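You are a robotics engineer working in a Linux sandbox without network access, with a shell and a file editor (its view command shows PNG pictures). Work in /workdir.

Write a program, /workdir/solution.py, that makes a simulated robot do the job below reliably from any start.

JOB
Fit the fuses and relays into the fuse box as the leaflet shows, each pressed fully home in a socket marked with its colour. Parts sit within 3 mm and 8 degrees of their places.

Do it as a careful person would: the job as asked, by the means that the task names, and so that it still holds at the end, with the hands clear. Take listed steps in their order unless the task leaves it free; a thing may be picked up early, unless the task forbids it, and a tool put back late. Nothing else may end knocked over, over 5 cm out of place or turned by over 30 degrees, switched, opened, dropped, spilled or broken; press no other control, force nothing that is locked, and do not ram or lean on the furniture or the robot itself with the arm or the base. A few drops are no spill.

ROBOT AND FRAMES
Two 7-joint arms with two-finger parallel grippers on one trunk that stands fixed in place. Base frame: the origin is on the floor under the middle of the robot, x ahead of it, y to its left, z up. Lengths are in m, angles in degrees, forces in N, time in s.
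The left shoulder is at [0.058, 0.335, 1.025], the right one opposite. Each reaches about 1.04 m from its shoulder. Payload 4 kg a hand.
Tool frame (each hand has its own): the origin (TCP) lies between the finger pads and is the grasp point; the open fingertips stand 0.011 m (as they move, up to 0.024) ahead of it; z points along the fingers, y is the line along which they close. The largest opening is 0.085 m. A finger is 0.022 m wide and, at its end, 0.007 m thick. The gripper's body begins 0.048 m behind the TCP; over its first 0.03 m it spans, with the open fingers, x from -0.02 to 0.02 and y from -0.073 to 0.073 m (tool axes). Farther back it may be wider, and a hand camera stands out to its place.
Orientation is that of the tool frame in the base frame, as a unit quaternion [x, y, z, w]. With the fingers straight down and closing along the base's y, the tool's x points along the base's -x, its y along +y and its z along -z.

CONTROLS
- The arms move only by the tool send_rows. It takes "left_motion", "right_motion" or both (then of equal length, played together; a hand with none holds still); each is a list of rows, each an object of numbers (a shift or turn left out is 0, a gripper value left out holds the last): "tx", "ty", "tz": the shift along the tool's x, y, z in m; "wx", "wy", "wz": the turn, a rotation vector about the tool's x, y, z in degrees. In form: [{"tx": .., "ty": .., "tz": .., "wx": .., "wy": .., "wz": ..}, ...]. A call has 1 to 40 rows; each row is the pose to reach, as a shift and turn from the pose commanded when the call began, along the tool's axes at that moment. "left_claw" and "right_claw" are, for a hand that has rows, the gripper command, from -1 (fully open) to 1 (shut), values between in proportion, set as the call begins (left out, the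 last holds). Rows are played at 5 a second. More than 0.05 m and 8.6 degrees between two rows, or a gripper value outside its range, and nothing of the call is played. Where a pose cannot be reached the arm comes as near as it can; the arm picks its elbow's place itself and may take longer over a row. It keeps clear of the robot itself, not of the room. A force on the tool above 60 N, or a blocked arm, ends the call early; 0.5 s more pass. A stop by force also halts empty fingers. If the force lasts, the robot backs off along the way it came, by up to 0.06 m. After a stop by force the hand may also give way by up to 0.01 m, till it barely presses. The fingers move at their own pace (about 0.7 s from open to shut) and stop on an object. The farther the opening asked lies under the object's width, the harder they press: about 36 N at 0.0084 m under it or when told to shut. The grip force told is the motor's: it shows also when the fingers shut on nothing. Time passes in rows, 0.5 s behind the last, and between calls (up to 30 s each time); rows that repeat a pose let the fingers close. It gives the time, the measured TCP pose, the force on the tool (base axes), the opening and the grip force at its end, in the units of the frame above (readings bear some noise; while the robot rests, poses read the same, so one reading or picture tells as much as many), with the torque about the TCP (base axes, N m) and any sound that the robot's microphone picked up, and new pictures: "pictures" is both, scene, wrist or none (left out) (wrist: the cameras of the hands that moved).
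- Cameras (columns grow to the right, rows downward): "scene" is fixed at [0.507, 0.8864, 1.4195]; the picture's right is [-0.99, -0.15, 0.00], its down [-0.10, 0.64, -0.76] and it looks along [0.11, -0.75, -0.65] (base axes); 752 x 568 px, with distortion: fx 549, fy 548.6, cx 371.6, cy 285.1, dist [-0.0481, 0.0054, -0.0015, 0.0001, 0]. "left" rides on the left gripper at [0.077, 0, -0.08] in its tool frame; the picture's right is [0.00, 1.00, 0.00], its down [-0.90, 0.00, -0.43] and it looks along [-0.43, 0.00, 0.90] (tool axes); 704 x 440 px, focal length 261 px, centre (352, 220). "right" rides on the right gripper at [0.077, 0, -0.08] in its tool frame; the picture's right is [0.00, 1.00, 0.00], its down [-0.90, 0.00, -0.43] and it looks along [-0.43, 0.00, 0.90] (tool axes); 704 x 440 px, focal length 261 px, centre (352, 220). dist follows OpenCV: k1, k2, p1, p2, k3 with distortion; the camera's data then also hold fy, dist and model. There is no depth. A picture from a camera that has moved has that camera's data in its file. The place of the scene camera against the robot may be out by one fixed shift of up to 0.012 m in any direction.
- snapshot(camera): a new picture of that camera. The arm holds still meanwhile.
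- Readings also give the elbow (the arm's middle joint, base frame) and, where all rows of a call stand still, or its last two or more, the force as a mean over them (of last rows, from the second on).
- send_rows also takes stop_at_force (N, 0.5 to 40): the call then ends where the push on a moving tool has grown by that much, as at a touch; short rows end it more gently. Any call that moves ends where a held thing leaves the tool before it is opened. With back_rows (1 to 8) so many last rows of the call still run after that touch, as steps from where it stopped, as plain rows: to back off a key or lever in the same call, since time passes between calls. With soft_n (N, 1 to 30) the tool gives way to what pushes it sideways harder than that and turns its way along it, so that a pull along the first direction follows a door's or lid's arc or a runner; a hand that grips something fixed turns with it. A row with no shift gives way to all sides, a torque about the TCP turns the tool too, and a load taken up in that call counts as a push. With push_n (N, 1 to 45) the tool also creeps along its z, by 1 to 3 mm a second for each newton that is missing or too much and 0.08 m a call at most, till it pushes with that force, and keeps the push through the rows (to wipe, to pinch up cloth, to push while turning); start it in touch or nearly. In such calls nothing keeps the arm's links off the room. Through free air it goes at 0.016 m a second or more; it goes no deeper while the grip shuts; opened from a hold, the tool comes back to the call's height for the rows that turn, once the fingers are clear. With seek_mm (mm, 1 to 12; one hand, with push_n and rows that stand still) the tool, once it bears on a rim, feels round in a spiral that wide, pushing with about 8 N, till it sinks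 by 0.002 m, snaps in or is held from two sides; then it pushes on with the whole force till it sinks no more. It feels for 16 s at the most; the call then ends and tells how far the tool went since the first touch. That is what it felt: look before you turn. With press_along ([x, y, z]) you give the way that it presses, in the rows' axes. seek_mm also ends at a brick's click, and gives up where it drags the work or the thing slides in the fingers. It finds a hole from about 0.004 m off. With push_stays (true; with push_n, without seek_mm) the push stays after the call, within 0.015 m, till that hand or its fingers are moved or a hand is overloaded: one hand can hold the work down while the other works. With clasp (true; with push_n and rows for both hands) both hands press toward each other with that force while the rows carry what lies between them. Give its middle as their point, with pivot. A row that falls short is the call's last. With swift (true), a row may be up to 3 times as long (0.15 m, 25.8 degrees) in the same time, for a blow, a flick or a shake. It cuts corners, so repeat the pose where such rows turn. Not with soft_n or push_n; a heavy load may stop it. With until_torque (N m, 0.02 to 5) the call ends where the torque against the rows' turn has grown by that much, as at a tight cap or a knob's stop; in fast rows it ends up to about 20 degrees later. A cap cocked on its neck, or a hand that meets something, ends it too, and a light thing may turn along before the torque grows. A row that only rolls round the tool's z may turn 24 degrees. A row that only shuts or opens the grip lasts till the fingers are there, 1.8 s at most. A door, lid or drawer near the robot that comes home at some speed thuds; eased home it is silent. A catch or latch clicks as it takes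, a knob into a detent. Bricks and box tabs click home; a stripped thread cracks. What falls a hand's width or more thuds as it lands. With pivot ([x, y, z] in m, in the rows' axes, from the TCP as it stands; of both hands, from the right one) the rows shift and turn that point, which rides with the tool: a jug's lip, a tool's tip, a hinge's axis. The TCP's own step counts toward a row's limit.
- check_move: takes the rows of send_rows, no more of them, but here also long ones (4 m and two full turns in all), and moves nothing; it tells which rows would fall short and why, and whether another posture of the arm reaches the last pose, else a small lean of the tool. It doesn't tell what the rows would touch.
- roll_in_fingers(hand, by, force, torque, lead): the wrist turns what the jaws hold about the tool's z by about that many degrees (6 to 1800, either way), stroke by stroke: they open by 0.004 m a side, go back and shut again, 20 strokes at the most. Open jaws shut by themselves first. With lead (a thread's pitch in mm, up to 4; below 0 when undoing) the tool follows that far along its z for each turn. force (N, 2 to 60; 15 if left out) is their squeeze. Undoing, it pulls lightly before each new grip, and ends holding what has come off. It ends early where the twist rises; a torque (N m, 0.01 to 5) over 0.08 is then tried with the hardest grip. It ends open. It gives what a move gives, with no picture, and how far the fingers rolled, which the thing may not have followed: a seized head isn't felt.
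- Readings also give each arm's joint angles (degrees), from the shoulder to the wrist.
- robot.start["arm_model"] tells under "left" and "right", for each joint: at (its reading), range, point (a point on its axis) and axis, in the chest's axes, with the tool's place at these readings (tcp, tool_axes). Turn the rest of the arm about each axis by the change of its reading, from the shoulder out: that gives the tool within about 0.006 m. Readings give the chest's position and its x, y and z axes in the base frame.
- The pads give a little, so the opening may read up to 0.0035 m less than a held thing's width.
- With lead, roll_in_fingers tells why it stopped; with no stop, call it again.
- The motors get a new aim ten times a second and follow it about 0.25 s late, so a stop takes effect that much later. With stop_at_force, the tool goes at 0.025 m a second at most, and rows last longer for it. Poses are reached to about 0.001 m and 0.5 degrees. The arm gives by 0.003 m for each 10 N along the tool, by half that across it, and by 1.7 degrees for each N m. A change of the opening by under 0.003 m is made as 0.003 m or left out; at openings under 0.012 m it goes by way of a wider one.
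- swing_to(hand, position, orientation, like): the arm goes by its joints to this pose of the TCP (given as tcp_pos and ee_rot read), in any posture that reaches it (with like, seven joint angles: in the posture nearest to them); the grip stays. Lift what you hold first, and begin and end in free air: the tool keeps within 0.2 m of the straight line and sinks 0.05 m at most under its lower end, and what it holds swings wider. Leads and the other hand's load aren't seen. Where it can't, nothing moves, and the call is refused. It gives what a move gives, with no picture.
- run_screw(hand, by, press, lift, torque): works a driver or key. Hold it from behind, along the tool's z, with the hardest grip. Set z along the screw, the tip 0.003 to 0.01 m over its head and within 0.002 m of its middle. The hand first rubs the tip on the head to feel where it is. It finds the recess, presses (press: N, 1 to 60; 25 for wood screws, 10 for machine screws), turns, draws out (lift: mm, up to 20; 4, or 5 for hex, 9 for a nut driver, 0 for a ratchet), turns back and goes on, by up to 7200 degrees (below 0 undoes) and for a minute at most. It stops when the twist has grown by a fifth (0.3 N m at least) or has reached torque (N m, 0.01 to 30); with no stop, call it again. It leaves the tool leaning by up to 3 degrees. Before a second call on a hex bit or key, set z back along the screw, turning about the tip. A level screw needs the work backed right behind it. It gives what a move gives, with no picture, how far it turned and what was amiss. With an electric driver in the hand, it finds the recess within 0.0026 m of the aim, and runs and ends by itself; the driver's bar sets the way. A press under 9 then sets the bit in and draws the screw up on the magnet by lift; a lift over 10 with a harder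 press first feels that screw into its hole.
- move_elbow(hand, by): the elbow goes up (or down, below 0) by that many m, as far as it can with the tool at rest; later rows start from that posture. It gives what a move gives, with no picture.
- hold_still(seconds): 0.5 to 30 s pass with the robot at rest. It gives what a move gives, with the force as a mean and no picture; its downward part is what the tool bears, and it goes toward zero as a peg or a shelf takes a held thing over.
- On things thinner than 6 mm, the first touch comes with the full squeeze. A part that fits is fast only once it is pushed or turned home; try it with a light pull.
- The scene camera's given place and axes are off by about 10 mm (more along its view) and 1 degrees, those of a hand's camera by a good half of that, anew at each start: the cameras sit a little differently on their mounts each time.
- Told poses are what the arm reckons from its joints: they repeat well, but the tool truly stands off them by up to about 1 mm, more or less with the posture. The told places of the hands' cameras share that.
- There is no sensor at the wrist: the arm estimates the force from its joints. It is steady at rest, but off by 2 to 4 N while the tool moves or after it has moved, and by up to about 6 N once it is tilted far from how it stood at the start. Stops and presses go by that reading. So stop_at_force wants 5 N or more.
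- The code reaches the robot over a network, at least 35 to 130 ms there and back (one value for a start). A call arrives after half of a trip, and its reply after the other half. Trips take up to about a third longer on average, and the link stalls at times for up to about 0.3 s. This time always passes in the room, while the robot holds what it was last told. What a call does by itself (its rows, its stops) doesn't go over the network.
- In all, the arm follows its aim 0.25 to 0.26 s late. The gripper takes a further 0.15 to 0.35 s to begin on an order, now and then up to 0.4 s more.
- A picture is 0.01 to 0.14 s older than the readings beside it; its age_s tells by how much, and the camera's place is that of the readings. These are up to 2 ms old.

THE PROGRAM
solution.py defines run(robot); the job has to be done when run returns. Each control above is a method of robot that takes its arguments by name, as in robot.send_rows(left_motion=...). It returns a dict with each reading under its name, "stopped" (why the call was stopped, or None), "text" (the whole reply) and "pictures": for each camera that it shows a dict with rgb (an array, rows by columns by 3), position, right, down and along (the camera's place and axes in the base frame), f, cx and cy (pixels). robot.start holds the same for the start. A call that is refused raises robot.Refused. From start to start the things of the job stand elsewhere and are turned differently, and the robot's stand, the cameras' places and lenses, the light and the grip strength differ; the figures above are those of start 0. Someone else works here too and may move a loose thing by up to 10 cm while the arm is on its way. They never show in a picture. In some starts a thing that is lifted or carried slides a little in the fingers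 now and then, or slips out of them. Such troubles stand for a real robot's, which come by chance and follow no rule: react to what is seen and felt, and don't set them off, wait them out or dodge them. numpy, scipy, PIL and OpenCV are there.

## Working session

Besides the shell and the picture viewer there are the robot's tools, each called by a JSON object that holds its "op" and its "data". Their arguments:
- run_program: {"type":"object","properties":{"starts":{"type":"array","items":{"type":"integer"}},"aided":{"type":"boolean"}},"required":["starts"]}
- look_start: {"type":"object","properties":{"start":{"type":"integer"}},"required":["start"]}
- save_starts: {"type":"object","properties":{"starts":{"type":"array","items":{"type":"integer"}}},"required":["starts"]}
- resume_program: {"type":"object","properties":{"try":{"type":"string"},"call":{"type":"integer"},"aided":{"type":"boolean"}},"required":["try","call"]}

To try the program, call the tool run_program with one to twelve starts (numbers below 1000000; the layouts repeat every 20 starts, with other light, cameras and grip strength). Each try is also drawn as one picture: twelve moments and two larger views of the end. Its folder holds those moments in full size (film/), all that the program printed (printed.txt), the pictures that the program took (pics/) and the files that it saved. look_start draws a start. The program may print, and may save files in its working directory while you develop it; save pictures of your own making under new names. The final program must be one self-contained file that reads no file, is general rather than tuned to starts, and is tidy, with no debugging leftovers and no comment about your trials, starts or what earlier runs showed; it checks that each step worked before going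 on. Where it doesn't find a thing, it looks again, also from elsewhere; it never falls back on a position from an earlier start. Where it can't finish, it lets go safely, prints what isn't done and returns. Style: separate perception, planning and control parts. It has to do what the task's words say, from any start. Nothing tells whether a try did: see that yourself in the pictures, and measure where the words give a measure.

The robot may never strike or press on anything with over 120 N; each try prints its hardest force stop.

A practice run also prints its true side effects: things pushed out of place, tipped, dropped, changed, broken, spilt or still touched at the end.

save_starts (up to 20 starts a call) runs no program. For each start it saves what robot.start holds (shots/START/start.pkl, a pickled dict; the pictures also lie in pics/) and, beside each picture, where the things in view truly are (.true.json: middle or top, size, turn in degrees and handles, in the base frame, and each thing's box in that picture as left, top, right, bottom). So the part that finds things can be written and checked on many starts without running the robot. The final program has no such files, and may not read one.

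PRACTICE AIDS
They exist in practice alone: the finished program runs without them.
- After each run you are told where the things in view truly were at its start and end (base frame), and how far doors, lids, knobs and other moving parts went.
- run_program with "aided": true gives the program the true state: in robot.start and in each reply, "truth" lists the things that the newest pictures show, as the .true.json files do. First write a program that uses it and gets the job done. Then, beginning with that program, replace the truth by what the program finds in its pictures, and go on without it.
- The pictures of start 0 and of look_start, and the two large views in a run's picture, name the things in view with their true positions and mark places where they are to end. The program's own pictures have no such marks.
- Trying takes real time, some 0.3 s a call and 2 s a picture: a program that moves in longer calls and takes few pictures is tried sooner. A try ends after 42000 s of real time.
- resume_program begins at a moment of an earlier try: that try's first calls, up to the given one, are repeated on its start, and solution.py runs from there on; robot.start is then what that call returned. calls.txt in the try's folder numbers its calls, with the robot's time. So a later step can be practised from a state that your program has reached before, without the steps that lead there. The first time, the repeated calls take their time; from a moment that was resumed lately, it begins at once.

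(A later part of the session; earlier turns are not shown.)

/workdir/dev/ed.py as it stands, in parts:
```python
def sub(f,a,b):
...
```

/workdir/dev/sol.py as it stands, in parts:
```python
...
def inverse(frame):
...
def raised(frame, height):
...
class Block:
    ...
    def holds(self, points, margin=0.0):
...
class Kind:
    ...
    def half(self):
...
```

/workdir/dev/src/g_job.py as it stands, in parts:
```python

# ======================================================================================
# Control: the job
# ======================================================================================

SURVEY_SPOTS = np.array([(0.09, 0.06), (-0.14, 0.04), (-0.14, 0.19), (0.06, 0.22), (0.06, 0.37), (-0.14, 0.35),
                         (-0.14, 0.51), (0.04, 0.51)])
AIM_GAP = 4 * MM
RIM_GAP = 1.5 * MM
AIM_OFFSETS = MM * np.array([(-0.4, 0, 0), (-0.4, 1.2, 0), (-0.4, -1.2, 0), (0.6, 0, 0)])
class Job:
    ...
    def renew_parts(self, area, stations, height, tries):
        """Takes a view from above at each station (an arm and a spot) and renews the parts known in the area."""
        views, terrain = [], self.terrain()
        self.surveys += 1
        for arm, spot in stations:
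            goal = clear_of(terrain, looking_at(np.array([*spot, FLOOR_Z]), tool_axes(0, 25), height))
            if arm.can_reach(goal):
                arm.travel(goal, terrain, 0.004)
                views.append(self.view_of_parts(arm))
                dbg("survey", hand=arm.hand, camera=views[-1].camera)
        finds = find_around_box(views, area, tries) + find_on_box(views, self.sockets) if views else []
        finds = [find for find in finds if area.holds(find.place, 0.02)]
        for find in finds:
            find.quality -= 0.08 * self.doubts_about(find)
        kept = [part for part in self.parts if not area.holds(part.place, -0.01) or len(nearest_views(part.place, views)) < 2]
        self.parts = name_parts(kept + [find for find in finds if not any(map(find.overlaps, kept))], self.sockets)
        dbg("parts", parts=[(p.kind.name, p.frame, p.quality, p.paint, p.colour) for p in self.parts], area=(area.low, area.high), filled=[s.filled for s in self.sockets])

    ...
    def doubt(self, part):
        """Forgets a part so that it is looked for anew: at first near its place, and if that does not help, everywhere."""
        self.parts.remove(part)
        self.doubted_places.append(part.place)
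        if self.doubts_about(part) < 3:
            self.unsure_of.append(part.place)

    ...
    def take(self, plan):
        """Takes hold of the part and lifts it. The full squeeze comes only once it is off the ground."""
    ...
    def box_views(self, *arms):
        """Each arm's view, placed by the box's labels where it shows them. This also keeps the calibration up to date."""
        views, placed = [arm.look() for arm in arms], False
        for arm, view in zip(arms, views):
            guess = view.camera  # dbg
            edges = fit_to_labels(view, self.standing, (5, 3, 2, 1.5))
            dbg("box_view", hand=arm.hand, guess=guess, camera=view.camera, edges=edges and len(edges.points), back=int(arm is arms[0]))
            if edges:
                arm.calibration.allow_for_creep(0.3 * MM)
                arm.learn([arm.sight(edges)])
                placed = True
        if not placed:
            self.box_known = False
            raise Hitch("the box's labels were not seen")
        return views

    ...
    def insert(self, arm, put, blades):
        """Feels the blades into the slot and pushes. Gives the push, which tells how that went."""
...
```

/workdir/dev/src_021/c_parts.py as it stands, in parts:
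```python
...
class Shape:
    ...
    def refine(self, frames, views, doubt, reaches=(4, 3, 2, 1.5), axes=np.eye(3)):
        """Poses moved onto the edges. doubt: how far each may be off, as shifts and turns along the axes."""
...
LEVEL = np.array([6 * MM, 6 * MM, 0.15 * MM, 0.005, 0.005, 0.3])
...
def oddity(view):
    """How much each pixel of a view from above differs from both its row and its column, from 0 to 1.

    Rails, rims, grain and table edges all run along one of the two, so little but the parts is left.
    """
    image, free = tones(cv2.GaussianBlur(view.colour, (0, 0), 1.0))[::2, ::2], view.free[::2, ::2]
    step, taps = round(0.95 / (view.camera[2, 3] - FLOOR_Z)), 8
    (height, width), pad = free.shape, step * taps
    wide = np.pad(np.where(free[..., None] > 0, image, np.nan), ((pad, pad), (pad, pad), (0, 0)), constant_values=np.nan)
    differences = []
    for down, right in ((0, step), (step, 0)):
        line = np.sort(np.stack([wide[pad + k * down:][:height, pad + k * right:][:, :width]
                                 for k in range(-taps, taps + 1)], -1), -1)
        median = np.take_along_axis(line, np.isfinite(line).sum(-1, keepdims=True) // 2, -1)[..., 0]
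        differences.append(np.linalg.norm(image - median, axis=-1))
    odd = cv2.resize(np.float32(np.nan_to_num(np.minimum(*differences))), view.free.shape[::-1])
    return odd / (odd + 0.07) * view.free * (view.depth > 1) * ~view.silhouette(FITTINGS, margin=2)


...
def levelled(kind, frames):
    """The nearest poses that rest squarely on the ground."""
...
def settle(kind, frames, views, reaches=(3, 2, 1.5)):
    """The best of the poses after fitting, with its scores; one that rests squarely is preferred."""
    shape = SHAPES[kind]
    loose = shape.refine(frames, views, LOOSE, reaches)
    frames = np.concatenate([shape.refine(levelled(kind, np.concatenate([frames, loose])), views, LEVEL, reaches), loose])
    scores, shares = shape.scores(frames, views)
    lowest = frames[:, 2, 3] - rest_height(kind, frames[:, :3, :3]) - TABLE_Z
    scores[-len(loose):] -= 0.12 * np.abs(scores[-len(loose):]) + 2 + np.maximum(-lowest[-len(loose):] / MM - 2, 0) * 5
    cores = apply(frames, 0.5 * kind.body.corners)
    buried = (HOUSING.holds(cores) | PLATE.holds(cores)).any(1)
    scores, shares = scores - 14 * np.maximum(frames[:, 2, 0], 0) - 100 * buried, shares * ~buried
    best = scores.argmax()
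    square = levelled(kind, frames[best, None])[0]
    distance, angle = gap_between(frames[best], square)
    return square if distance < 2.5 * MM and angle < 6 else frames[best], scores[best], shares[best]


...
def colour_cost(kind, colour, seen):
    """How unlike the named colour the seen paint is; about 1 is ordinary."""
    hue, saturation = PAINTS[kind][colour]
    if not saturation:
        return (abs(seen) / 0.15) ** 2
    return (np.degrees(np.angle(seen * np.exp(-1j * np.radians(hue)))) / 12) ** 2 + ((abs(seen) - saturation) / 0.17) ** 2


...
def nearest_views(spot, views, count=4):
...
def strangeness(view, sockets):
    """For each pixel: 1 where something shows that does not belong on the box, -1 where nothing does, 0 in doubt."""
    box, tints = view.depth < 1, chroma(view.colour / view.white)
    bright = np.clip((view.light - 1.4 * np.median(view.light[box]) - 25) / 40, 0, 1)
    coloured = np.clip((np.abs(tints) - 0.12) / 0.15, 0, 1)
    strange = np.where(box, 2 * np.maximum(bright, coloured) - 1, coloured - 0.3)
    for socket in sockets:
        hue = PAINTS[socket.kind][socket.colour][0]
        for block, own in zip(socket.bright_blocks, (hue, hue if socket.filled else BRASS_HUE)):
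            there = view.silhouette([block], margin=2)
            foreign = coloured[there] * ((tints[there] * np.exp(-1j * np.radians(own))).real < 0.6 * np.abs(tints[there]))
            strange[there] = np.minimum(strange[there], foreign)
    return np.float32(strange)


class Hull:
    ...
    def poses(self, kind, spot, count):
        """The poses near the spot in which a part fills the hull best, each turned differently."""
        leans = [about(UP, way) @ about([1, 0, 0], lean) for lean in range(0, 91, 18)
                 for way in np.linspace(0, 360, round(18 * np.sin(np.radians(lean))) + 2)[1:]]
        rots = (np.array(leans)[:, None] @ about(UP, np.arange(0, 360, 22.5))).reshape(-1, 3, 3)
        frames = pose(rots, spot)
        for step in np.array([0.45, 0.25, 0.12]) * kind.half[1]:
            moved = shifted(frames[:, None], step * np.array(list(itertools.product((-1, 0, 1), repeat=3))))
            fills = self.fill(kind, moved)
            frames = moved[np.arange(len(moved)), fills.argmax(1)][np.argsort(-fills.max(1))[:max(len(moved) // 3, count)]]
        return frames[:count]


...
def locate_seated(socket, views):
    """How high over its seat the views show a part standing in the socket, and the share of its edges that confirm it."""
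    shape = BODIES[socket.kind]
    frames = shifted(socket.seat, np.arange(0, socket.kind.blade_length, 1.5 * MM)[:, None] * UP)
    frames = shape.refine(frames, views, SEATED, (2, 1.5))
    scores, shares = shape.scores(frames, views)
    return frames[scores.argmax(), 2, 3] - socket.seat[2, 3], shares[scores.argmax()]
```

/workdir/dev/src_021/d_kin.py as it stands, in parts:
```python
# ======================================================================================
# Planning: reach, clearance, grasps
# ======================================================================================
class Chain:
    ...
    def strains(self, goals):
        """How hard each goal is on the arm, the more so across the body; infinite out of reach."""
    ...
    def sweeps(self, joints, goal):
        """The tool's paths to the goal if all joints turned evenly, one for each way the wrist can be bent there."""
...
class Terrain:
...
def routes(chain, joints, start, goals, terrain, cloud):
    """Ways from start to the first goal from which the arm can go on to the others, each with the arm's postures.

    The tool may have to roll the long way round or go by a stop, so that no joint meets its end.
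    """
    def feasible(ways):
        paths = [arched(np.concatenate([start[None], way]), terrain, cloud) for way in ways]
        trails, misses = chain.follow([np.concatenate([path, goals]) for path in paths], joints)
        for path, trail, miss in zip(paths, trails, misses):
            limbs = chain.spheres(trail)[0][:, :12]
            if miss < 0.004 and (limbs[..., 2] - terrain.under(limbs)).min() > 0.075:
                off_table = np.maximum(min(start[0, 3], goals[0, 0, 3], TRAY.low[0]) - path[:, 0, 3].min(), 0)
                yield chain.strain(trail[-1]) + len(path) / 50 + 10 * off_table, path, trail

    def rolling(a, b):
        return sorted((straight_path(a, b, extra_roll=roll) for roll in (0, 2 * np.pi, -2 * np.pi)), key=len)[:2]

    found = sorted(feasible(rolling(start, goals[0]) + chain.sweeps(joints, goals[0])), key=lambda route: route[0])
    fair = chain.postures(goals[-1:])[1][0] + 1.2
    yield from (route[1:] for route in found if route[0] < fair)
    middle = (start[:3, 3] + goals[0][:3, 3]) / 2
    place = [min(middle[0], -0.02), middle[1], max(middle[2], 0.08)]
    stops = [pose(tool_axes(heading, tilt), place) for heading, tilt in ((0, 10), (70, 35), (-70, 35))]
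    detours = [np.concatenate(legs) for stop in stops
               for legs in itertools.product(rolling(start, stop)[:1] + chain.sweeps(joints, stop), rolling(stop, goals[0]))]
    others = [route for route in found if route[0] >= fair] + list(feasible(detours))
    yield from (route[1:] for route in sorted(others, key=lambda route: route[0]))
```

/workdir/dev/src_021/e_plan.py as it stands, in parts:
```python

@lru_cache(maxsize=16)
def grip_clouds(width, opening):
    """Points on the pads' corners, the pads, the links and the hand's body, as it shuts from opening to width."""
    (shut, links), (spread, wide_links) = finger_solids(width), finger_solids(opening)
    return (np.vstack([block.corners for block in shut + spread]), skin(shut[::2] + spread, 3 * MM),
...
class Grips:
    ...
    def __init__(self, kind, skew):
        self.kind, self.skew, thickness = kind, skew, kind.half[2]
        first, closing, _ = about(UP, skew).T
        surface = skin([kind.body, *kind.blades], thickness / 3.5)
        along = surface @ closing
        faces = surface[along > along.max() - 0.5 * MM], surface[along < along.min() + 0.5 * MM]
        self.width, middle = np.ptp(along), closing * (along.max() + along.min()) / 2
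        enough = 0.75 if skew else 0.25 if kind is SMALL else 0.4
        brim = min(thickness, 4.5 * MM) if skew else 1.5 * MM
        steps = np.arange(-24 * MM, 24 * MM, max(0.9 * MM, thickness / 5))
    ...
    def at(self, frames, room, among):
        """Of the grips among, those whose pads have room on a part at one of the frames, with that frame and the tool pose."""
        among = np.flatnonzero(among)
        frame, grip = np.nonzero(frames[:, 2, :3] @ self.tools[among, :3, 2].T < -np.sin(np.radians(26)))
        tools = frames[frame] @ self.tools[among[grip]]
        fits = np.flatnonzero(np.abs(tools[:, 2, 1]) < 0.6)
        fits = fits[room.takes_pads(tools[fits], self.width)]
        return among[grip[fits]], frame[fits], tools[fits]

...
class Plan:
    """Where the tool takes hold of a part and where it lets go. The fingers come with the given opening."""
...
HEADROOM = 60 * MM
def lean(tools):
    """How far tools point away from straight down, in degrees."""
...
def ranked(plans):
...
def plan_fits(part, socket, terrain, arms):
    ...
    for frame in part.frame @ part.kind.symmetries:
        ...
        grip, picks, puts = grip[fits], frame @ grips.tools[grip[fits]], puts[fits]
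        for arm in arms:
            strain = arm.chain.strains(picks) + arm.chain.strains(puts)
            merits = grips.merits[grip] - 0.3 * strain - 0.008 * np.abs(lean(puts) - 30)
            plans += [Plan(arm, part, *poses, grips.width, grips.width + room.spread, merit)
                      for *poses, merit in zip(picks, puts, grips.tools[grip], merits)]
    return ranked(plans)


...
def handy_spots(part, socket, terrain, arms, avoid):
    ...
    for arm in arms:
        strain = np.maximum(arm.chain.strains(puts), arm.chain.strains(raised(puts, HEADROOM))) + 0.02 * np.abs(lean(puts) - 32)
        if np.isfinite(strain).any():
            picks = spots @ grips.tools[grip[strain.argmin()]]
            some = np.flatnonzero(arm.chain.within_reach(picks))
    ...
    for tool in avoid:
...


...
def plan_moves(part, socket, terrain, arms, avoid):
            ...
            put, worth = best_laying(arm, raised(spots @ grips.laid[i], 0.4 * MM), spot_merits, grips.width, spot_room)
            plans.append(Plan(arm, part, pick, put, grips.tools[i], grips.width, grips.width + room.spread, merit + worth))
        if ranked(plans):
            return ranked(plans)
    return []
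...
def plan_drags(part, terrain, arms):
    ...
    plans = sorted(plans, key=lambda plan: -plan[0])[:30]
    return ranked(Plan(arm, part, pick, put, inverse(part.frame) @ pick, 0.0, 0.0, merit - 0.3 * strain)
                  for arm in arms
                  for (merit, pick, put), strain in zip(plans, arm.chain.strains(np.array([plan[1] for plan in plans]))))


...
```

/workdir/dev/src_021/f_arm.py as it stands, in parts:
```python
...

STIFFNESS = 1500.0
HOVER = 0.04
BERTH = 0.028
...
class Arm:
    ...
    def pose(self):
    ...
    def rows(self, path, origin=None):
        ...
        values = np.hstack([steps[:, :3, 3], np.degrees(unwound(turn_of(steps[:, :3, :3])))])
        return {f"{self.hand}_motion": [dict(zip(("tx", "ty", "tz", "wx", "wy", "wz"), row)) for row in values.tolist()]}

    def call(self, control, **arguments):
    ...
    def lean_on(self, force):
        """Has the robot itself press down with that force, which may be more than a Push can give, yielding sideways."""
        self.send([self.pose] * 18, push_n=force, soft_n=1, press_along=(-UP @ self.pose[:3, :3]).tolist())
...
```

```bash
cd /workdir && export OMP_NUM_THREADS=1 OPENBLAS_NUM_THREADS=1; python3 - <<'E'
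import sys; sys.path.insert(0,'dev')
from ed import *
C='c_parts.py'
sub(C,'''    wide = np.pad(np.where(free[..., None] > 0, image, np.nan), ((pad, pad), (pad, pad), (0, 0)), constant_values=np.nan)
''','''    masked = np.where(free[..., None] > 0, image, np.nan)
    wide = np.pad(masked, ((pad, pad), (pad, pad), (0, 0)), constant_values=np.nan)
''')
sub(C,'''    frames = np.concatenate([shape.refine(levelled(kind, np.concatenate([frames, loose])), views, LEVEL, reaches), loose])
''','''    level = shape.refine(levelled(kind, np.concatenate([frames, loose])), views, LEVEL, reaches)
    frames = np.concatenate([level, loose])
''')
sub(C,'''    return (np.degrees(np.angle(seen * np.exp(-1j * np.radians(hue)))) / 12) ** 2 + ((abs(seen) - saturation) / 0.17) ** 2
''','''    off_hue = np.angle(seen * np.exp(-1j * np.radians(hue)), deg=True)
    return (off_hue / 12) ** 2 + ((abs(seen) - saturation) / 0.17) ** 2
''')
sub(C,'''            foreign = coloured[there] * ((tints[there] * np.exp(-1j * np.radians(own))).real < 0.6 * np.abs(tints[there]))
            strange[there] = np.minimum(strange[there], foreign)
''','''            foreign = (tints[there] * np.exp(-1j * np.radians(own))).real < 0.6 * np.abs(tints[there])
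            strange[there] = np.minimum(strange[there], coloured[there] * foreign)
''')
sub(C,'''            frames = moved[np.arange(len(moved)), fills.argmax(1)][np.argsort(-fills.max(1))[:max(len(moved) // 3, count)]]
''','''            best = np.argsort(-fills.max(1))[:max(len(moved) // 3, count)]
            frames = moved[best, fills[best].argmax(1)]
''')
sub(C,'''"""How high over its seat the views show a part standing in the socket, and the share of its edges that confirm it."""''','''"""How high over its seat a part stands in the socket, and the share of its edges that confirm it."""''')
sub('d_kin.py','''    detours = [np.concatenate(legs) for stop in stops
               for legs in itertools.product(rolling(start, stop)[:1] + chain.sweeps(joints, stop), rolling(stop, goals[0]))]
''','''    detours = [np.concatenate([first, second]) for stop in stops
               for first in rolling(start, stop)[:1] + chain.sweeps(joints, stop) for second in rolling(stop, goals[0])]
''')
sub('d_kin.py','# Planning: reach, clearance, grasps','# Planning: reach, clearance, routes')
P='e_plan.py'
sub(P,'''

@lru_cache(maxsize=16)
def grip_clouds''','''

# ======================================================================================
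# Planning: grips, and where to take and put a part
# ======================================================================================

@lru_cache(maxsize=16)
def grip_clouds''')
sub(P,"self.kind, self.skew, thickness = kind, skew, kind.half[2]","thickness = kind.half[2]")
sub(P,'''"""Of the grips among, those whose pads have room on a part at one of the frames, with that frame and the tool pose."""''','''"""Of the grips among, those whose pads have room on a part at one of the frames: grip, frame and tool pose."""''')
sub(P,'''        strain = np.maximum(arm.chain.strains(puts), arm.chain.strains(raised(puts, HEADROOM))) + 0.02 * np.abs(lean(puts) - 32)
''','''        strain = np.maximum(arm.chain.strains(puts), arm.chain.strains(raised(puts, HEADROOM)))
        strain += 0.02 * np.abs(lean(puts) - 32)
''')
sub(P,'''            for arm in arms:
                merits = grips.merits[grip] - 40 * grips.drops[grip] - 0.3 * arm.chain.strains(picks) - 0.003 * lean(picks)
                takes += [(merit, arm, grips, i, pick) for merit, i, pick in zip(merits, grip, picks) if np.isfinite(merit)]
        takes, plans = sorted(takes, key=lambda take: -take[0]), []
''','''            merits = grips.merits[grip] - 40 * grips.drops[grip] - 0.003 * lean(picks)
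            takes += [(merit, arm, grips, i, pick) for arm in arms
                      for merit, i, pick in zip(merits - 0.3 * arm.chain.strains(picks), grip, picks)]
        takes, plans = sorted((take for take in takes if np.isfinite(take[0])), key=lambda take: -take[0]), []
''')
sub(P,'''            plans.append(Plan(arm, part, pick, put, grips.tools[i], grips.width, grips.width + room.spread, merit + worth))
''','''            plans.append(Plan(arm, part, pick, put, grips.tools[i], grips.width, grips.width + room.spread,
                              merit + worth))
''')
sub(P,'''    return ranked(Plan(arm, part, pick, put, inverse(part.frame) @ pick, 0.0, 0.0, merit - 0.3 * strain)
                  for arm in arms
                  for (merit, pick, put), strain in zip(plans, arm.chain.strains(np.array([plan[1] for plan in plans]))))
''','''    picks = np.array([pick for _, pick, _ in plans])
    return ranked(Plan(arm, part, pick, put, inverse(part.frame) @ pick, 0.0, 0.0, merit - 0.3 * strain)
                  for arm in arms for (merit, pick, put), strain in zip(plans, arm.chain.strains(picks)))
''')
sub('f_arm.py','''        return {f"{self.hand}_motion": [dict(zip(("tx", "ty", "tz", "wx", "wy", "wz"), row)) for row in values.tolist()]}
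''','''        return {f"{self.hand}_motion": [dict(zip(ROW_KEYS, row)) for row in values.tolist()]}
''')
sub('f_arm.py','''STIFFNESS = 1500.0
''','''ROW_KEYS = ("tx", "ty", "tz", "wx", "wy", "wz")
STIFFNESS = 1500.0
''')
sub('f_arm.py','''"""Has the robot itself press down with that force, which may be more than a Push can give, yielding sideways."""''','''"""Has the robot itself press down with that force, yielding sideways. This goes beyond what a Push gives."""''')
G='g_job.py'
sub(G,'''        kept = [part for part in self.parts if not area.holds(part.place, -0.01) or len(nearest_views(part.place, views)) < 2]
''','''        kept = [part for part in self.parts
                if not area.holds(part.place, -0.01) or len(nearest_views(part.place, views)) < 2]
''')
sub(G,'''"""Forgets a part so that it is looked for anew: at first near its place, and if that does not help, everywhere."""''','''"""Forgets a part so that it is looked for anew: near its place, or everywhere if that has not helped."""''')
sub(G,'''"""Each arm's view, placed by the box's labels where it shows them. This also keeps the calibration up to date."""''','''"""Each arm's view, placed by the box's labels where it shows them, which also updates its calibration."""''')
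E
grep -n "grips\.kind\|\.skew" dev/src/*.py; python3 dev/build.py; python3 dev/lint.py; sed -n 1,200p dev/kinsim.py | head -40; time python3 dev/kinsim.py 5 12 2>&1 | tail -8; python3 dev/fin.py '021_start30[01]'
```

```text
2375 lines
"""kinematic-only run of the whole job on cached finder results"""
import sys; sys.path.insert(0,'/workdir/dev')
from load import *
import evs, copy
KN={k.name:k for k in KINDS}
class Refused(Exception): pass
class Kin:
    Refused=Refused
    def __init__(s,start):
        s.start=start; s.r=dict(start); s.n=0; s.width=0; s.rows=0
        s.c={h:Chain(start,h,np.eye(4)) for h in HANDS}
        for h,c in s.c.items(): c.low,c.high=np.radians(start['arm_model'][h]['range']).T+np.radians([[1],[-1]])
        s.q={h:np.radians(start[h+'_joint angles']) for h in HANDS}; s.set()
    def set(s):
        s.r=dict(s.r); s.r['stopped']=None; s.n+=1
        for h in HANDS:
            T=s.c[h].forward(s.q[h][None])[0][0]; s.r[h+'_tcp_pos']=T[:3,3]; s.r[h+'_ee_rot']=Rotation.from_matrix(T[:3,:3]).as_quat(); s.r[h+'_joint angles']=np.degrees(s.q[h])
        return s.r
    def track(s,kw,limit):
        h='left' if 'left_motion' in kw else 'right'; c=s.c[h]; q=s.q[h][None]; T0=c.forward(q)[0][0]; last=T0; worst=0
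        assert len(kw[h+'_motion'])<=40
        for r in kw[h+'_motion']:
            G=T0@pose(turn(np.radians([r['wx'],r['wy'],r['wz']])),[r['tx'],r['ty'],r['tz']]); d,a=gap_between(last,G)
            if limit and (d>0.05 or a>8.6): raise Refused('row too long %.3f %.1f'%(d,a))
            n=int(max(d/0.025,a/4.3))+1; w=turn_of(last[:3,:3].T@G[:3,:3])
            for k in range(1,n+1): q,m=c.solve(pose(last[:3,:3]@turn(w*k/n),last[:3,3]+(G-last)[:3,3]*k/n)[None],q,2,0.0)
            last=G; worst=max(worst,m[0])
        return h,q[0],worst
    def send_rows(s,**kw):
        h,q,w=s.track(kw,True); s.q[h]=q; s.rows+=len(kw[h+'_motion']); r=s.set()
        if h+'_claw' in kw:
            o=(1-kw[h+'_claw'])/2*FULL_OPENING; r[h+"_opening"]=max(o,s.width) if s.width and o<s.width else o; r[h+"_grasp_force"]=36*(o<max(s.width,1e-6))
        return r
    def check_move(s,**kw):
        s.n+=1; ok=s.track(kw,False)[2]<0.006
        if not ok: sol.dbg('note',text='short')
        return {'text':'ok' if ok else 'fall short'}
    def move_elbow(s,hand,by):
        c=s.c[hand]; q=s.q[hand][None]; G=c.forward(q)[0]
        for _ in range(100):
Traceback (most recent call last):
  File "/workdir/dev/kinsim.py", line 70, in <module>
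    job,LOG,rb,t=simulate(k); N=lambda f:sum(map(f,LOG))
                 ~~~~~~~~^^^
  File "/workdir/dev/kinsim.py", line 65, in simulate
    t=time.time(); job=J(rb); job.do()
                              ^^^^^^
AttributeError: 'J' object has no attribute 'do'
21_start300 18 of 20 minq 0.58 | blue fuse +22 (q0.75 vs 0.53 at [-152.0, -203.0, -29.0]) blue fuse +22 (q0.77 vs 0.53 at [-152.0, -203.0, -29.0])
21_start301 18 of 24 minq 0.56 | tan fuse +8 (q0.65 vs 0.53 at [-154.0, -24.0, -29.0]) tan fuse +10 (q0.67 vs 0.53 at [-154.0, -24.0, -29.0])
real	0m0.512s
user	0m0.446s
sys	0m0.053s
```

```bash
cd /workdir && export OMP_NUM_THREADS=1 OPENBLAS_NUM_THREADS=1; sed -i 's/job\.do()/job.work(); job.finish()/' dev/kinsim.py; time python3 dev/kinsim.py 5 12 16 2>&1 | tail -8 | cut -c1-400; python3 dev/build.py debug
```

```text
start 5 cpu 43 calls 558 rows 2868 moves 13 drags 0 swings 2 elbows 17 nowatch 0 short 0 hitches []
start 12 cpu 35 calls 524 rows 2762 moves 11 drags 0 swings 0 elbows 14 nowatch 0 short 0 hitches []
start 16 cpu 36 calls 508 rows 2654 moves 10 drags 2 swings 0 elbows 16 nowatch 0 short 0 hitches []
2439 lines
real	1m54.247s
user	1m53.955s
sys	0m0.238s
```

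{"op": "run_program", "data": {"starts": [404,405,408,411,412,413,414,415,418,419]}}

```text
start 404: the program ran to its end; ended at 1303 s after 976 calls; force stops 0; side effects: none; picture: runs/022_start404/film.png
truly, at the start (base frame, m): ten amp fuse middle [0.775, 0.292, 0.748], turned 159.0 degrees; fifteen amp fuse middle [0.557, 0.323, 0.748], turned 163.0 degrees; five amp fuse middle [0.557, 0.019, 0.748], turned 135.0 degrees; twenty amp fuse middle [0.793, 0.329, 0.748], turned 72.0 degrees; thirty amp fuse middle [0.785, 0.203, 0.748], turned -139.0 degrees; fifteen amp fuse middle [0.553, 0.062, 0.748], turned 67.0 degrees; ten amp fuse middle [0.707, 0.372, 0.748], turned 113.0 degrees; thirty amp fuse middle [0.758, 0.259, 0.748], turned 6.0 degrees; five amp fuse middle [0.686, 0.166, 0.748], turned -142.0 degrees; twenty amp fuse middle [0.545, 0.25, 0.748], turned 150.0 degrees; large forty amp fuse middle [0.698, -0.189, 0.749], turned -84.0 degrees; large sixty amp fuse middle [0.798, -0.252, 0.749], turned 134.0 degrees; large fifty amp fuse middle [0.641, -0.405, 0.749], turned 166.0 degrees; large forty amp fuse middle [0.573, -0.319, 0.749], turned 6.0 degrees; horn relay middle [0.793, -0.328, 0.759], turned -135.0 degrees; fan relay middle [0.748, -0.208, 0.759], turned -26.0 degrees
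truly, at the end (base frame, m): ten amp fuse middle [0.638, 0.07, 0.794], turned 90.0 degrees; fifteen amp fuse middle [0.684, 0.07, 0.794], turned 89.0 degrees; five amp fuse middle [0.685, -0.008, 0.794], turned 90.0 degrees; twenty amp fuse middle [0.685, -0.034, 0.794], turned 90.0 degrees; thirty amp fuse middle [0.638, -0.034, 0.794], turned -90.0 degrees; fifteen amp fuse middle [0.639, 0.044, 0.794], turned 90.0 degrees; ten amp fuse middle [0.684, 0.044, 0.794], turned 90.0 degrees; thirty amp fuse middle [0.684, 0.018, 0.794], turned 90.0 degrees; five amp fuse middle [0.639, 0.018, 0.794], turned 90.0 degrees; twenty amp fuse middle [0.639, -0.008, 0.794], turned 90.0 degrees; large forty amp fuse middle [0.691, -0.116, 0.802], turned -90.0 degrees; large sixty amp fuse middle [0.64, -0.116, 0.802], turned -89.0 degrees; large fifty amp fuse middle [0.69, -0.086, 0.801], turned -90.0 degrees; large forty amp fuse middle [0.64, -0.086, 0.802], turned -91.0 degrees; horn relay middle [0.742, 0.06, 0.804], turned -180.0 degrees; fan relay middle [0.742, 0.0, 0.804], turned 180.0 degrees
calls 976 cpu 89 wall 1673 hitches 0

start 405: the program ran to its end; ended at 1272 s after 906 calls; force stops 0; side effects: none; picture: runs/022_start405/film.png
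truly, at the start (base frame, m): ten amp fuse middle [0.755, 0.295, 0.748], turned 29.0 degrees; fifteen amp fuse middle [0.573, 0.21, 0.748], turned -11.0 degrees; five amp fuse middle [0.548, 0.467, 0.748], turned 13.0 degrees; twenty amp fuse middle [0.544, 0.415, 0.748], turned -111.0 degrees; thirty amp fuse middle [0.59, 0.302, 0.748], turned 90.0 degrees; fifteen amp fuse middle [0.805, 0.311, 0.748], turned -164.0 degrees; ten amp fuse middle [0.772, 0.329, 0.748], turned -158.0 degrees; thirty amp fuse middle [0.765, 0.36, 0.748], turned -107.0 degrees; five amp fuse middle [0.617, 0.494, 0.748], turned 38.0 degrees; twenty amp fuse middle [0.814, 0.197, 0.748], turned -152.0 degrees; large forty amp fuse middle [0.753, -0.272, 0.749], turned 45.0 degrees; large sixty amp fuse middle [0.643, -0.074, 0.749], turned -8.0 degrees; large fifty amp fuse middle [0.584, -0.138, 0.749], turned -106.0 degrees; large forty amp fuse middle [0.546, -0.292, 0.762], turned 83.0 degrees; horn relay middle [0.822, 0.1, 0.759], turned -10.0 degrees; fan relay middle [0.539, -0.336, 0.754], turned -14.0 degrees
truly, at the end (base frame, m): ten amp fuse middle [0.684, 0.194, 0.794], turned 89.0 degrees; fifteen amp fuse middle [0.684, 0.22, 0.794], turned 90.0 degrees; five amp fuse middle [0.684, 0.142, 0.794], turned 90.0 degrees; twenty amp fuse middle [0.638, 0.142, 0.794], turned 90.0 degrees; thirty amp fuse middle [0.684, 0.168, 0.794], turned 89.0 degrees; fifteen amp fuse middle [0.639, 0.194, 0.794], turned 90.0 degrees; ten amp fuse middle [0.639, 0.22, 0.795], turned 90.0 degrees; thirty amp fuse middle [0.638, 0.116, 0.794], turned 90.0 degrees; five amp fuse middle [0.639, 0.168, 0.794], turned 90.0 degrees; twenty amp fuse middle [0.684, 0.116, 0.794], turned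 90.0 degrees; large forty amp fuse middle [0.69, 0.034, 0.801], turned -89.0 degrees; large sixty amp fuse middle [0.64, 0.034, 0.801], turned -90.0 degrees; large fifty amp fuse middle [0.69, 0.064, 0.801], turned -90.0 degrees; large forty amp fuse middle [0.64, 0.064, 0.802], turned 90.0 degrees; horn relay middle [0.742, 0.21, 0.805], turned 180.0 degrees; fan relay middle [0.742, 0.15, 0.805], turned -180.0 degrees
calls 906 cpu 86 wall 1638 hitches 0

start 408: the program ran to its end; ended at 1420 s after 1052 calls; force stops 0; side effects: none; picture: runs/022_start408/film.png
truly, at the start (base frame, m): ten amp fuse middle [0.564, 0.467, 0.748], turned -90.0 degrees; fifteen amp fuse middle [0.793, 0.394, 0.748], turned 91.0 degrees; five amp fuse middle [0.824, 0.303, 0.748], turned -12.0 degrees; twenty amp fuse middle [0.785, 0.329, 0.748], turned -93.0 degrees; thirty amp fuse middle [0.556, 0.317, 0.748], turned -108.0 degrees; fifteen amp fuse middle [0.57, 0.423, 0.748], turned 115.0 degrees; ten amp fuse middle [0.668, 0.571, 0.748], turned -1.0 degrees; thirty amp fuse middle [0.626, 0.507, 0.748], turned -150.0 degrees; five amp fuse middle [0.752, 0.419, 0.748], turned -38.0 degrees; twenty amp fuse middle [0.787, 0.448, 0.748], turned 3.0 degrees; large forty amp fuse middle [0.766, -0.072, 0.749], turned -72.0 degrees; large sixty amp fuse middle [0.558, 0.251, 0.749], turned 160.0 degrees; large fifty amp fuse middle [0.753, -0.135, 0.749], turned -49.0 degrees; large forty amp fuse middle [0.559, 0.061, 0.749], turned 70.0 degrees; horn relay middle [0.728, -0.022, 0.759], turned 84.0 degrees; fan relay middle [0.816, -0.059, 0.759], turned -73.0 degrees
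truly, at the end (base frame, m): ten amp fuse middle [0.684, 0.244, 0.794], turned 90.0 degrees; fifteen amp fuse middle [0.639, 0.244, 0.794], turned 90.0 degrees; five amp fuse middle [0.684, 0.192, 0.794], turned 90.0 degrees; twenty amp fuse middle [0.638, 0.192, 0.794], turned 90.0 degrees; thirty amp fuse middle [0.639, 0.166, 0.794], turned 90.0 degrees; fifteen amp fuse middle [0.684, 0.27, 0.794], turned 90.0 degrees; ten amp fuse middle [0.638, 0.27, 0.794], turned 90.0 degrees; thirty amp fuse middle [0.684, 0.218, 0.794], turned 90.0 degrees; five amp fuse middle [0.638, 0.218, 0.795], turned 90.0 degrees; twenty amp fuse middle [0.684, 0.166, 0.794], turned 90.0 degrees; large forty amp fuse middle [0.64, 0.114, 0.802], turned -91.0 degrees; large sixty amp fuse middle [0.64, 0.084, 0.801], turned 90.0 degrees; large fifty amp fuse middle [0.69, 0.114, 0.802], turned 90.0 degrees; large forty amp fuse middle [0.69, 0.084, 0.802], turned -90.0 degrees; horn relay middle [0.742, 0.26, 0.804], turned 180.0 degrees; fan relay middle [0.742, 0.2, 0.804], turned 180.0 degrees
calls 1052 cpu 132 wall 1786 hitches 3

start 411: the program ran to its end; ended at 1286 s after 940 calls; force stops 0; side effects: none; picture: runs/022_start411/film.png
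truly, at the start (base frame, m): ten amp fuse middle [0.609, 0.182, 0.748], turned 5.0 degrees; fifteen amp fuse middle [0.623, 0.415, 0.748], turned 148.0 degrees; five amp fuse middle [0.821, 0.458, 0.748], turned 33.0 degrees; twenty amp fuse middle [0.656, 0.519, 0.748], turned -73.0 degrees; thirty amp fuse middle [0.709, 0.583, 0.743], turned 133.0 degrees; fifteen amp fuse middle [0.607, 0.271, 0.748], turned 126.0 degrees; ten amp fuse middle [0.569, 0.212, 0.743], turned 69.0 degrees; thirty amp fuse middle [0.744, 0.303, 0.748], turned 152.0 degrees; five amp fuse middle [0.758, 0.555, 0.743], turned 98.0 degrees; twenty amp fuse middle [0.691, 0.363, 0.748], turned -52.0 degrees; large forty amp fuse middle [0.691, -0.055, 0.749], turned 97.0 degrees; large sixty amp fuse middle [0.815, -0.18, 0.749], turned 174.0 degrees; large fifty amp fuse middle [0.701, -0.254, 0.749], turned 154.0 degrees; large forty amp fuse middle [0.618, -0.039, 0.749], turned 174.0 degrees; horn relay middle [0.565, -0.014, 0.754], turned -107.0 degrees; fan relay middle [0.6, -0.169, 0.759], turned 108.0 degrees
truly, at the end (base frame, m): ten amp fuse middle [0.735, 0.194, 0.794], turned 90.0 degrees; fifteen amp fuse middle [0.735, 0.22, 0.794], turned 90.0 degrees; five amp fuse middle [0.735, 0.142, 0.794], turned 90.0 degrees; twenty amp fuse middle [0.734, 0.116, 0.794], turned 90.0 degrees; thirty amp fuse middle [0.689, 0.116, 0.794], turned 90.0 degrees; fifteen amp fuse middle [0.688, 0.194, 0.794], turned 88.0 degrees; ten amp fuse middle [0.689, 0.22, 0.794], turned 90.0 degrees; thirty amp fuse middle [0.734, 0.168, 0.794], turned 90.0 degrees; five amp fuse middle [0.688, 0.168, 0.794], turned 90.0 degrees; twenty amp fuse middle [0.689, 0.142, 0.794], turned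 90.0 degrees; large forty amp fuse middle [0.74, 0.034, 0.802], turned -91.0 degrees; large sixty amp fuse middle [0.69, 0.034, 0.802], turned -89.0 degrees; large fifty amp fuse middle [0.741, 0.064, 0.801], turned -90.0 degrees; large forty amp fuse middle [0.69, 0.064, 0.802], turned -90.0 degrees; horn relay middle [0.792, 0.21, 0.804], turned 180.0 degrees; fan relay middle [0.792, 0.15, 0.804], turned 180.0 degrees
calls 940 cpu 86 wall 1695 hitches 0

start 412: the program ran to its end; ended at 1272 s after 894 calls; force stops 0; side effects: none; picture: runs/022_start412/film.png
truly, at the start (base frame, m): ten amp fuse middle [0.589, 0.298, 0.748], turned -16.0 degrees; fifteen amp fuse middle [0.637, 0.427, 0.748], turned 36.0 degrees; five amp fuse middle [0.822, 0.235, 0.748], turned -130.0 degrees; twenty amp fuse middle [0.727, 0.295, 0.748], turned 89.0 degrees; thirty amp fuse middle [0.649, 0.589, 0.743], turned -54.0 degrees; fifteen amp fuse middle [0.519, 0.088, 0.743], turned -178.0 degrees; ten amp fuse middle [0.748, 0.453, 0.748], turned -23.0 degrees; thirty amp fuse middle [0.695, 0.446, 0.748], turned -95.0 degrees; five amp fuse middle [0.718, 0.523, 0.748], turned 86.0 degrees; twenty amp fuse middle [0.552, 0.173, 0.748], turned 27.0 degrees; large forty amp fuse middle [0.757, -0.237, 0.749], turned -134.0 degrees; large sixty amp fuse middle [0.568, -0.057, 0.749], turned 129.0 degrees; large fifty amp fuse middle [0.555, -0.162, 0.749], turned -157.0 degrees; large forty amp fuse middle [0.536, 0.049, 0.762], turned 1.0 degrees; horn relay middle [0.654, -0.06, 0.759], turned -53.0 degrees; fan relay middle [0.668, -0.278, 0.759], turned 65.0 degrees
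truly, at the end (base frame, m): ten amp fuse middle [0.684, 0.194, 0.794], turned 90.0 degrees; fifteen amp fuse middle [0.685, 0.22, 0.794], turned 90.0 degrees; five amp fuse middle [0.638, 0.168, 0.794], turned 90.0 degrees; twenty amp fuse middle [0.638, 0.142, 0.794], turned 90.0 degrees; thirty amp fuse middle [0.685, 0.168, 0.794], turned 90.0 degrees; fifteen amp fuse middle [0.639, 0.194, 0.794], turned 91.0 degrees; ten amp fuse middle [0.639, 0.22, 0.794], turned 91.0 degrees; thirty amp fuse middle [0.638, 0.116, 0.794], turned 90.0 degrees; five amp fuse middle [0.684, 0.142, 0.794], turned 90.0 degrees; twenty amp fuse middle [0.684, 0.116, 0.794], turned 91.0 degrees; large forty amp fuse middle [0.691, 0.034, 0.802], turned -89.0 degrees; large sixty amp fuse middle [0.64, 0.034, 0.801], turned -91.0 degrees; large fifty amp fuse middle [0.691, 0.064, 0.802], turned 90.0 degrees; large forty amp fuse middle [0.64, 0.064, 0.802], turned 91.0 degrees; horn relay middle [0.742, 0.21, 0.804], turned -180.0 degrees; fan relay middle [0.742, 0.15, 0.804], turned 180.0 degrees
calls 894 cpu 83 wall 1645 hitches 0

start 413: the program ran to its end; ended at 1265 s after 921 calls; force stops 0; side effects: none; picture: runs/022_start413/film.png
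truly, at the start (base frame, m): ten amp fuse middle [0.629, 0.058, 0.748], turned -169.0 degrees; fifteen amp fuse middle [0.702, 0.088, 0.748], turned 179.0 degrees; five amp fuse middle [0.56, 0.209, 0.748], turned -158.0 degrees; twenty amp fuse middle [0.582, 0.123, 0.748], turned 16.0 degrees; thirty amp fuse middle [0.638, 0.237, 0.748], turned -31.0 degrees; fifteen amp fuse middle [0.813, 0.028, 0.748], turned 103.0 degrees; ten amp fuse middle [0.735, 0.276, 0.748], turned 80.0 degrees; thirty amp fuse middle [0.504, 0.112, 0.743], turned 75.0 degrees; five amp fuse middle [0.821, 0.163, 0.748], turned 36.0 degrees; twenty amp fuse middle [0.755, 0.244, 0.748], turned 99.0 degrees; large forty amp fuse middle [0.761, -0.428, 0.749], turned -124.0 degrees; large sixty amp fuse middle [0.726, -0.435, 0.749], turned -99.0 degrees; large fifty amp fuse middle [0.641, -0.426, 0.749], turned -138.0 degrees; large forty amp fuse middle [0.781, -0.606, 0.744], turned -96.0 degrees; horn relay middle [0.76, -0.334, 0.759], turned 75.0 degrees; fan relay middle [0.561, -0.454, 0.759], turned 42.0 degrees
truly, at the end (base frame, m): ten amp fuse middle [0.639, -0.03, 0.794], turned 90.0 degrees; fifteen amp fuse middle [0.638, -0.056, 0.794], turned 91.0 degrees; five amp fuse middle [0.638, -0.082, 0.794], turned 90.0 degrees; twenty amp fuse middle [0.685, -0.134, 0.794], turned -91.0 degrees; thirty amp fuse middle [0.684, -0.082, 0.794], turned 90.0 degrees; fifteen amp fuse middle [0.685, -0.03, 0.794], turned 89.0 degrees; ten amp fuse middle [0.685, -0.056, 0.794], turned 90.0 degrees; thirty amp fuse middle [0.639, -0.134, 0.794], turned 90.0 degrees; five amp fuse middle [0.685, -0.108, 0.794], turned 90.0 degrees; twenty amp fuse middle [0.638, -0.108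, 0.794], turned 90.0 degrees; large forty amp fuse middle [0.69, -0.216, 0.802], turned -90.0 degrees; large sixty amp fuse middle [0.64, -0.216, 0.801], turned -89.0 degrees; large fifty amp fuse middle [0.69, -0.186, 0.802], turned -91.0 degrees; large forty amp fuse middle [0.641, -0.186, 0.801], turned -90.0 degrees; horn relay middle [0.742, -0.04, 0.804], turned -179.0 degrees; fan relay middle [0.742, -0.1, 0.805], turned 180.0 degrees
calls 921 cpu 91 wall 1670 hitches 1

start 414: the program ran to its end; ended at 1360 s after 1034 calls; force stops 0; side effects: none; picture: runs/022_start414/film.png
truly, at the start (base frame, m): ten amp fuse middle [0.76, 0.133, 0.748], turned 2.0 degrees; fifteen amp fuse middle [0.688, 0.159, 0.748], turned 155.0 degrees; five amp fuse middle [0.563, 0.057, 0.748], turned 32.0 degrees; twenty amp fuse middle [0.766, 0.198, 0.748], turned -163.0 degrees; thirty amp fuse middle [0.513, 0.014, 0.743], turned 68.0 degrees; fifteen amp fuse middle [0.779, 0.326, 0.748], turned 24.0 degrees; ten amp fuse middle [0.739, 0.422, 0.743], turned 19.0 degrees; thirty amp fuse middle [0.707, 0.213, 0.748], turned 4.0 degrees; five amp fuse middle [0.549, 0.374, 0.748], turned -21.0 degrees; twenty amp fuse middle [0.592, 0.374, 0.748], turned -174.0 degrees; large forty amp fuse middle [0.759, -0.308, 0.749], turned 162.0 degrees; large sixty amp fuse middle [0.68, -0.432, 0.749], turned 176.0 degrees; large fifty amp fuse middle [0.748, -0.205, 0.749], turned -139.0 degrees; large forty amp fuse middle [0.549, -0.051, 0.749], turned 86.0 degrees; horn relay middle [0.562, -0.261, 0.759], turned 91.0 degrees; fan relay middle [0.645, -0.303, 0.759], turned 107.0 degrees
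truly, at the end (base frame, m): ten amp fuse middle [0.639, 0.07, 0.795], turned -90.0 degrees; fifteen amp fuse middle [0.639, 0.044, 0.794], turned 90.0 degrees; five amp fuse middle [0.685, -0.008, 0.794], turned 90.0 degrees; twenty amp fuse middle [0.684, -0.034, 0.794], turned 90.0 degrees; thirty amp fuse middle [0.638, -0.034, 0.794], turned -91.0 degrees; fifteen amp fuse middle [0.684, 0.07, 0.794], turned 90.0 degrees; ten amp fuse middle [0.685, 0.044, 0.794], turned 90.0 degrees; thirty amp fuse middle [0.685, 0.018, 0.794], turned 90.0 degrees; five amp fuse middle [0.639, 0.018, 0.794], turned 90.0 degrees; twenty amp fuse middle [0.639, -0.008, 0.794], turned 91.0 degrees; large forty amp fuse middle [0.64, -0.086, 0.802], turned -90.0 degrees; large sixty amp fuse middle [0.641, -0.116, 0.802], turned -89.0 degrees; large fifty amp fuse middle [0.69, -0.086, 0.801], turned -90.0 degrees; large forty amp fuse middle [0.691, -0.116, 0.801], turned -90.0 degrees; horn relay middle [0.742, 0.06, 0.805], turned 180.0 degrees; fan relay middle [0.742, 0.0, 0.804], turned -90.0 degrees
calls 1034 cpu 116 wall 1800 hitches 2

start 415: the program ran to its end; ended at 1273 s after 889 calls; force stops 0; side effects: none; picture: runs/022_start415/film.png
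truly, at the start (base frame, m): ten amp fuse middle [0.58, 0.552, 0.743], turned 101.0 degrees; fifteen amp fuse middle [0.773, 0.457, 0.748], turned -48.0 degrees; five amp fuse middle [0.569, 0.346, 0.748], turned -19.0 degrees; twenty amp fuse middle [0.571, 0.485, 0.748], turned -170.0 degrees; thirty amp fuse middle [0.576, 0.287, 0.748], turned -80.0 degrees; fifteen amp fuse middle [0.545, 0.513, 0.748], turned 173.0 degrees; ten amp fuse middle [0.629, 0.328, 0.748], turned -98.0 degrees; thirty amp fuse middle [0.703, 0.488, 0.748], turned -160.0 degrees; five amp fuse middle [0.55, 0.47, 0.748], turned -176.0 degrees; twenty amp fuse middle [0.787, 0.428, 0.748], turned -55.0 degrees; large forty amp fuse middle [0.641, -0.274, 0.749], turned 107.0 degrees; large sixty amp fuse middle [0.556, -0.155, 0.749], turned -125.0 degrees; large fifty amp fuse middle [0.79, -0.118, 0.749], turned -67.0 degrees; large forty amp fuse middle [0.511, -0.048, 0.744], turned -174.0 degrees; horn relay middle [0.736, -0.082, 0.759], turned 38.0 degrees; fan relay middle [0.74, -0.172, 0.759], turned 76.0 degrees
truly, at the end (base frame, m): ten amp fuse middle [0.684, 0.194, 0.794], turned 90.0 degrees; fifteen amp fuse middle [0.684, 0.22, 0.794], turned 90.0 degrees; five amp fuse middle [0.684, 0.142, 0.794], turned 90.0 degrees; twenty amp fuse middle [0.638, 0.142, 0.794], turned 90.0 degrees; thirty amp fuse middle [0.684, 0.168, 0.794], turned 90.0 degrees; fifteen amp fuse middle [0.638, 0.194, 0.794], turned 90.0 degrees; ten amp fuse middle [0.638, 0.22, 0.794], turned 90.0 degrees; thirty amp fuse middle [0.638, 0.116, 0.794], turned 90.0 degrees; five amp fuse middle [0.638, 0.168, 0.794], turned 90.0 degrees; twenty amp fuse middle [0.684, 0.116, 0.794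], turned 90.0 degrees; large forty amp fuse middle [0.64, 0.064, 0.802], turned -90.0 degrees; large sixty amp fuse middle [0.64, 0.034, 0.801], turned -90.0 degrees; large fifty amp fuse middle [0.69, 0.064, 0.802], turned -90.0 degrees; large forty amp fuse middle [0.691, 0.034, 0.802], turned -90.0 degrees; horn relay middle [0.742, 0.21, 0.804], turned -180.0 degrees; fan relay middle [0.742, 0.15, 0.804], turned -180.0 degrees
calls 889 cpu 83 wall 1663 hitches 0

start 418: the program ran to its end; ended at 1226 s after 918 calls; force stops 0; side effects: none; picture: runs/022_start418/film.png
truly, at the start (base frame, m): ten amp fuse middle [0.577, 0.198, 0.748], turned 90.0 degrees; fifteen amp fuse middle [0.636, 0.389, 0.748], turned -78.0 degrees; five amp fuse middle [0.596, 0.397, 0.748], turned -33.0 degrees; twenty amp fuse middle [0.657, 0.421, 0.748], turned 26.0 degrees; thirty amp fuse middle [0.775, 0.332, 0.748], turned -132.0 degrees; fifteen amp fuse middle [0.645, 0.251, 0.748], turned 6.0 degrees; ten amp fuse middle [0.643, 0.217, 0.748], turned -148.0 degrees; thirty amp fuse middle [0.622, 0.217, 0.748], turned -89.0 degrees; five amp fuse middle [0.629, 0.467, 0.743], turned 13.0 degrees; twenty amp fuse middle [0.824, 0.326, 0.748], turned -63.0 degrees; large forty amp fuse middle [0.741, -0.262, 0.749], turned -139.0 degrees; large sixty amp fuse middle [0.688, -0.16, 0.762], turned -5.0 degrees; large fifty amp fuse middle [0.511, -0.317, 0.744], turned -172.0 degrees; large forty amp fuse middle [0.769, -0.225, 0.749], turned -98.0 degrees; horn relay middle [0.556, -0.06, 0.759], turned -73.0 degrees; fan relay middle [0.547, -0.125, 0.761], turned -13.0 degrees
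truly, at the end (base frame, m): ten amp fuse middle [0.685, 0.094, 0.794], turned 90.0 degrees; fifteen amp fuse middle [0.685, 0.12, 0.794], turned 90.0 degrees; five amp fuse middle [0.685, 0.042, 0.794], turned 90.0 degrees; twenty amp fuse middle [0.638, 0.042, 0.794], turned 90.0 degrees; thirty amp fuse middle [0.684, 0.068, 0.794], turned 90.0 degrees; fifteen amp fuse middle [0.638, 0.094, 0.794], turned 89.0 degrees; ten amp fuse middle [0.639, 0.12, 0.794], turned 90.0 degrees; thirty amp fuse middle [0.639, 0.016, 0.794], turned 90.0 degrees; five amp fuse middle [0.638, 0.068, 0.794], turned 90.0 degrees; twenty amp fuse middle [0.684, 0.016, 0.794], turned 90.0 degrees; large forty amp fuse middle [0.64, -0.036, 0.801], turned -90.0 degrees; large sixty amp fuse middle [0.64, -0.066, 0.802], turned 89.0 degrees; large fifty amp fuse middle [0.69, -0.036, 0.801], turned -90.0 degrees; large forty amp fuse middle [0.69, -0.066, 0.801], turned -91.0 degrees; horn relay middle [0.742, 0.11, 0.804], turned -180.0 degrees; fan relay middle [0.742, 0.05, 0.804], turned 180.0 degrees
calls 918 cpu 94 wall 1601 hitches 1

start 419: the program ran to its end; ended at 1297 s after 907 calls; force stops 0; side effects: none; picture: runs/022_start419/film.png
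truly, at the start (base frame, m): ten amp fuse middle [0.553, 0.018, 0.748], turned -99.0 degrees; fifteen amp fuse middle [0.759, 0.13, 0.748], turned 113.0 degrees; five amp fuse middle [0.82, 0.21, 0.748], turned 166.0 degrees; twenty amp fuse middle [0.759, 0.283, 0.748], turned -169.0 degrees; thirty amp fuse middle [0.707, 0.264, 0.748], turned 177.0 degrees; fifteen amp fuse middle [0.786, 0.17, 0.748], turned -19.0 degrees; ten amp fuse middle [0.655, 0.373, 0.748], turned -18.0 degrees; thirty amp fuse middle [0.64, 0.269, 0.748], turned 15.0 degrees; five amp fuse middle [0.632, 0.336, 0.748], turned 42.0 degrees; twenty amp fuse middle [0.557, 0.168, 0.748], turned 141.0 degrees; large forty amp fuse middle [0.568, -0.21, 0.749], turned -38.0 degrees; large sixty amp fuse middle [0.754, -0.306, 0.749], turned -40.0 degrees; large fifty amp fuse middle [0.508, -0.226, 0.744], turned -122.0 degrees; large forty amp fuse middle [0.557, -0.338, 0.749], turned 145.0 degrees; horn relay middle [0.701, -0.455, 0.764], turned 175.0 degrees; fan relay middle [0.78, -0.231, 0.759], turned -60.0 degrees
truly, at the end (base frame, m): ten amp fuse middle [0.638, 0.07, 0.794], turned 89.0 degrees; fifteen amp fuse middle [0.639, 0.044, 0.794], turned 90.0 degrees; five amp fuse middle [0.638, 0.018, 0.794], turned 90.0 degrees; twenty amp fuse middle [0.638, -0.008, 0.794], turned 90.0 degrees; thirty amp fuse middle [0.638, -0.034, 0.794], turned -90.0 degrees; fifteen amp fuse middle [0.684, 0.07, 0.794], turned 90.0 degrees; ten amp fuse middle [0.684, 0.044, 0.794], turned 90.0 degrees; thirty amp fuse middle [0.684, 0.018, 0.794], turned 90.0 degrees; five amp fuse middle [0.684, -0.008, 0.794], turned 90.0 degrees; twenty amp fuse middle [0.684, -0.034, 0.794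], turned -90.0 degrees; large forty amp fuse middle [0.64, -0.086, 0.801], turned -90.0 degrees; large sixty amp fuse middle [0.64, -0.116, 0.802], turned -90.0 degrees; large fifty amp fuse middle [0.69, -0.086, 0.802], turned -90.0 degrees; large forty amp fuse middle [0.69, -0.116, 0.802], turned -91.0 degrees; horn relay middle [0.742, 0.06, 0.804], turned -90.0 degrees; fan relay middle [0.742, 0.0, 0.804], turned 180.0 degrees
calls 907 cpu 85 wall 1711 hitches 0
```

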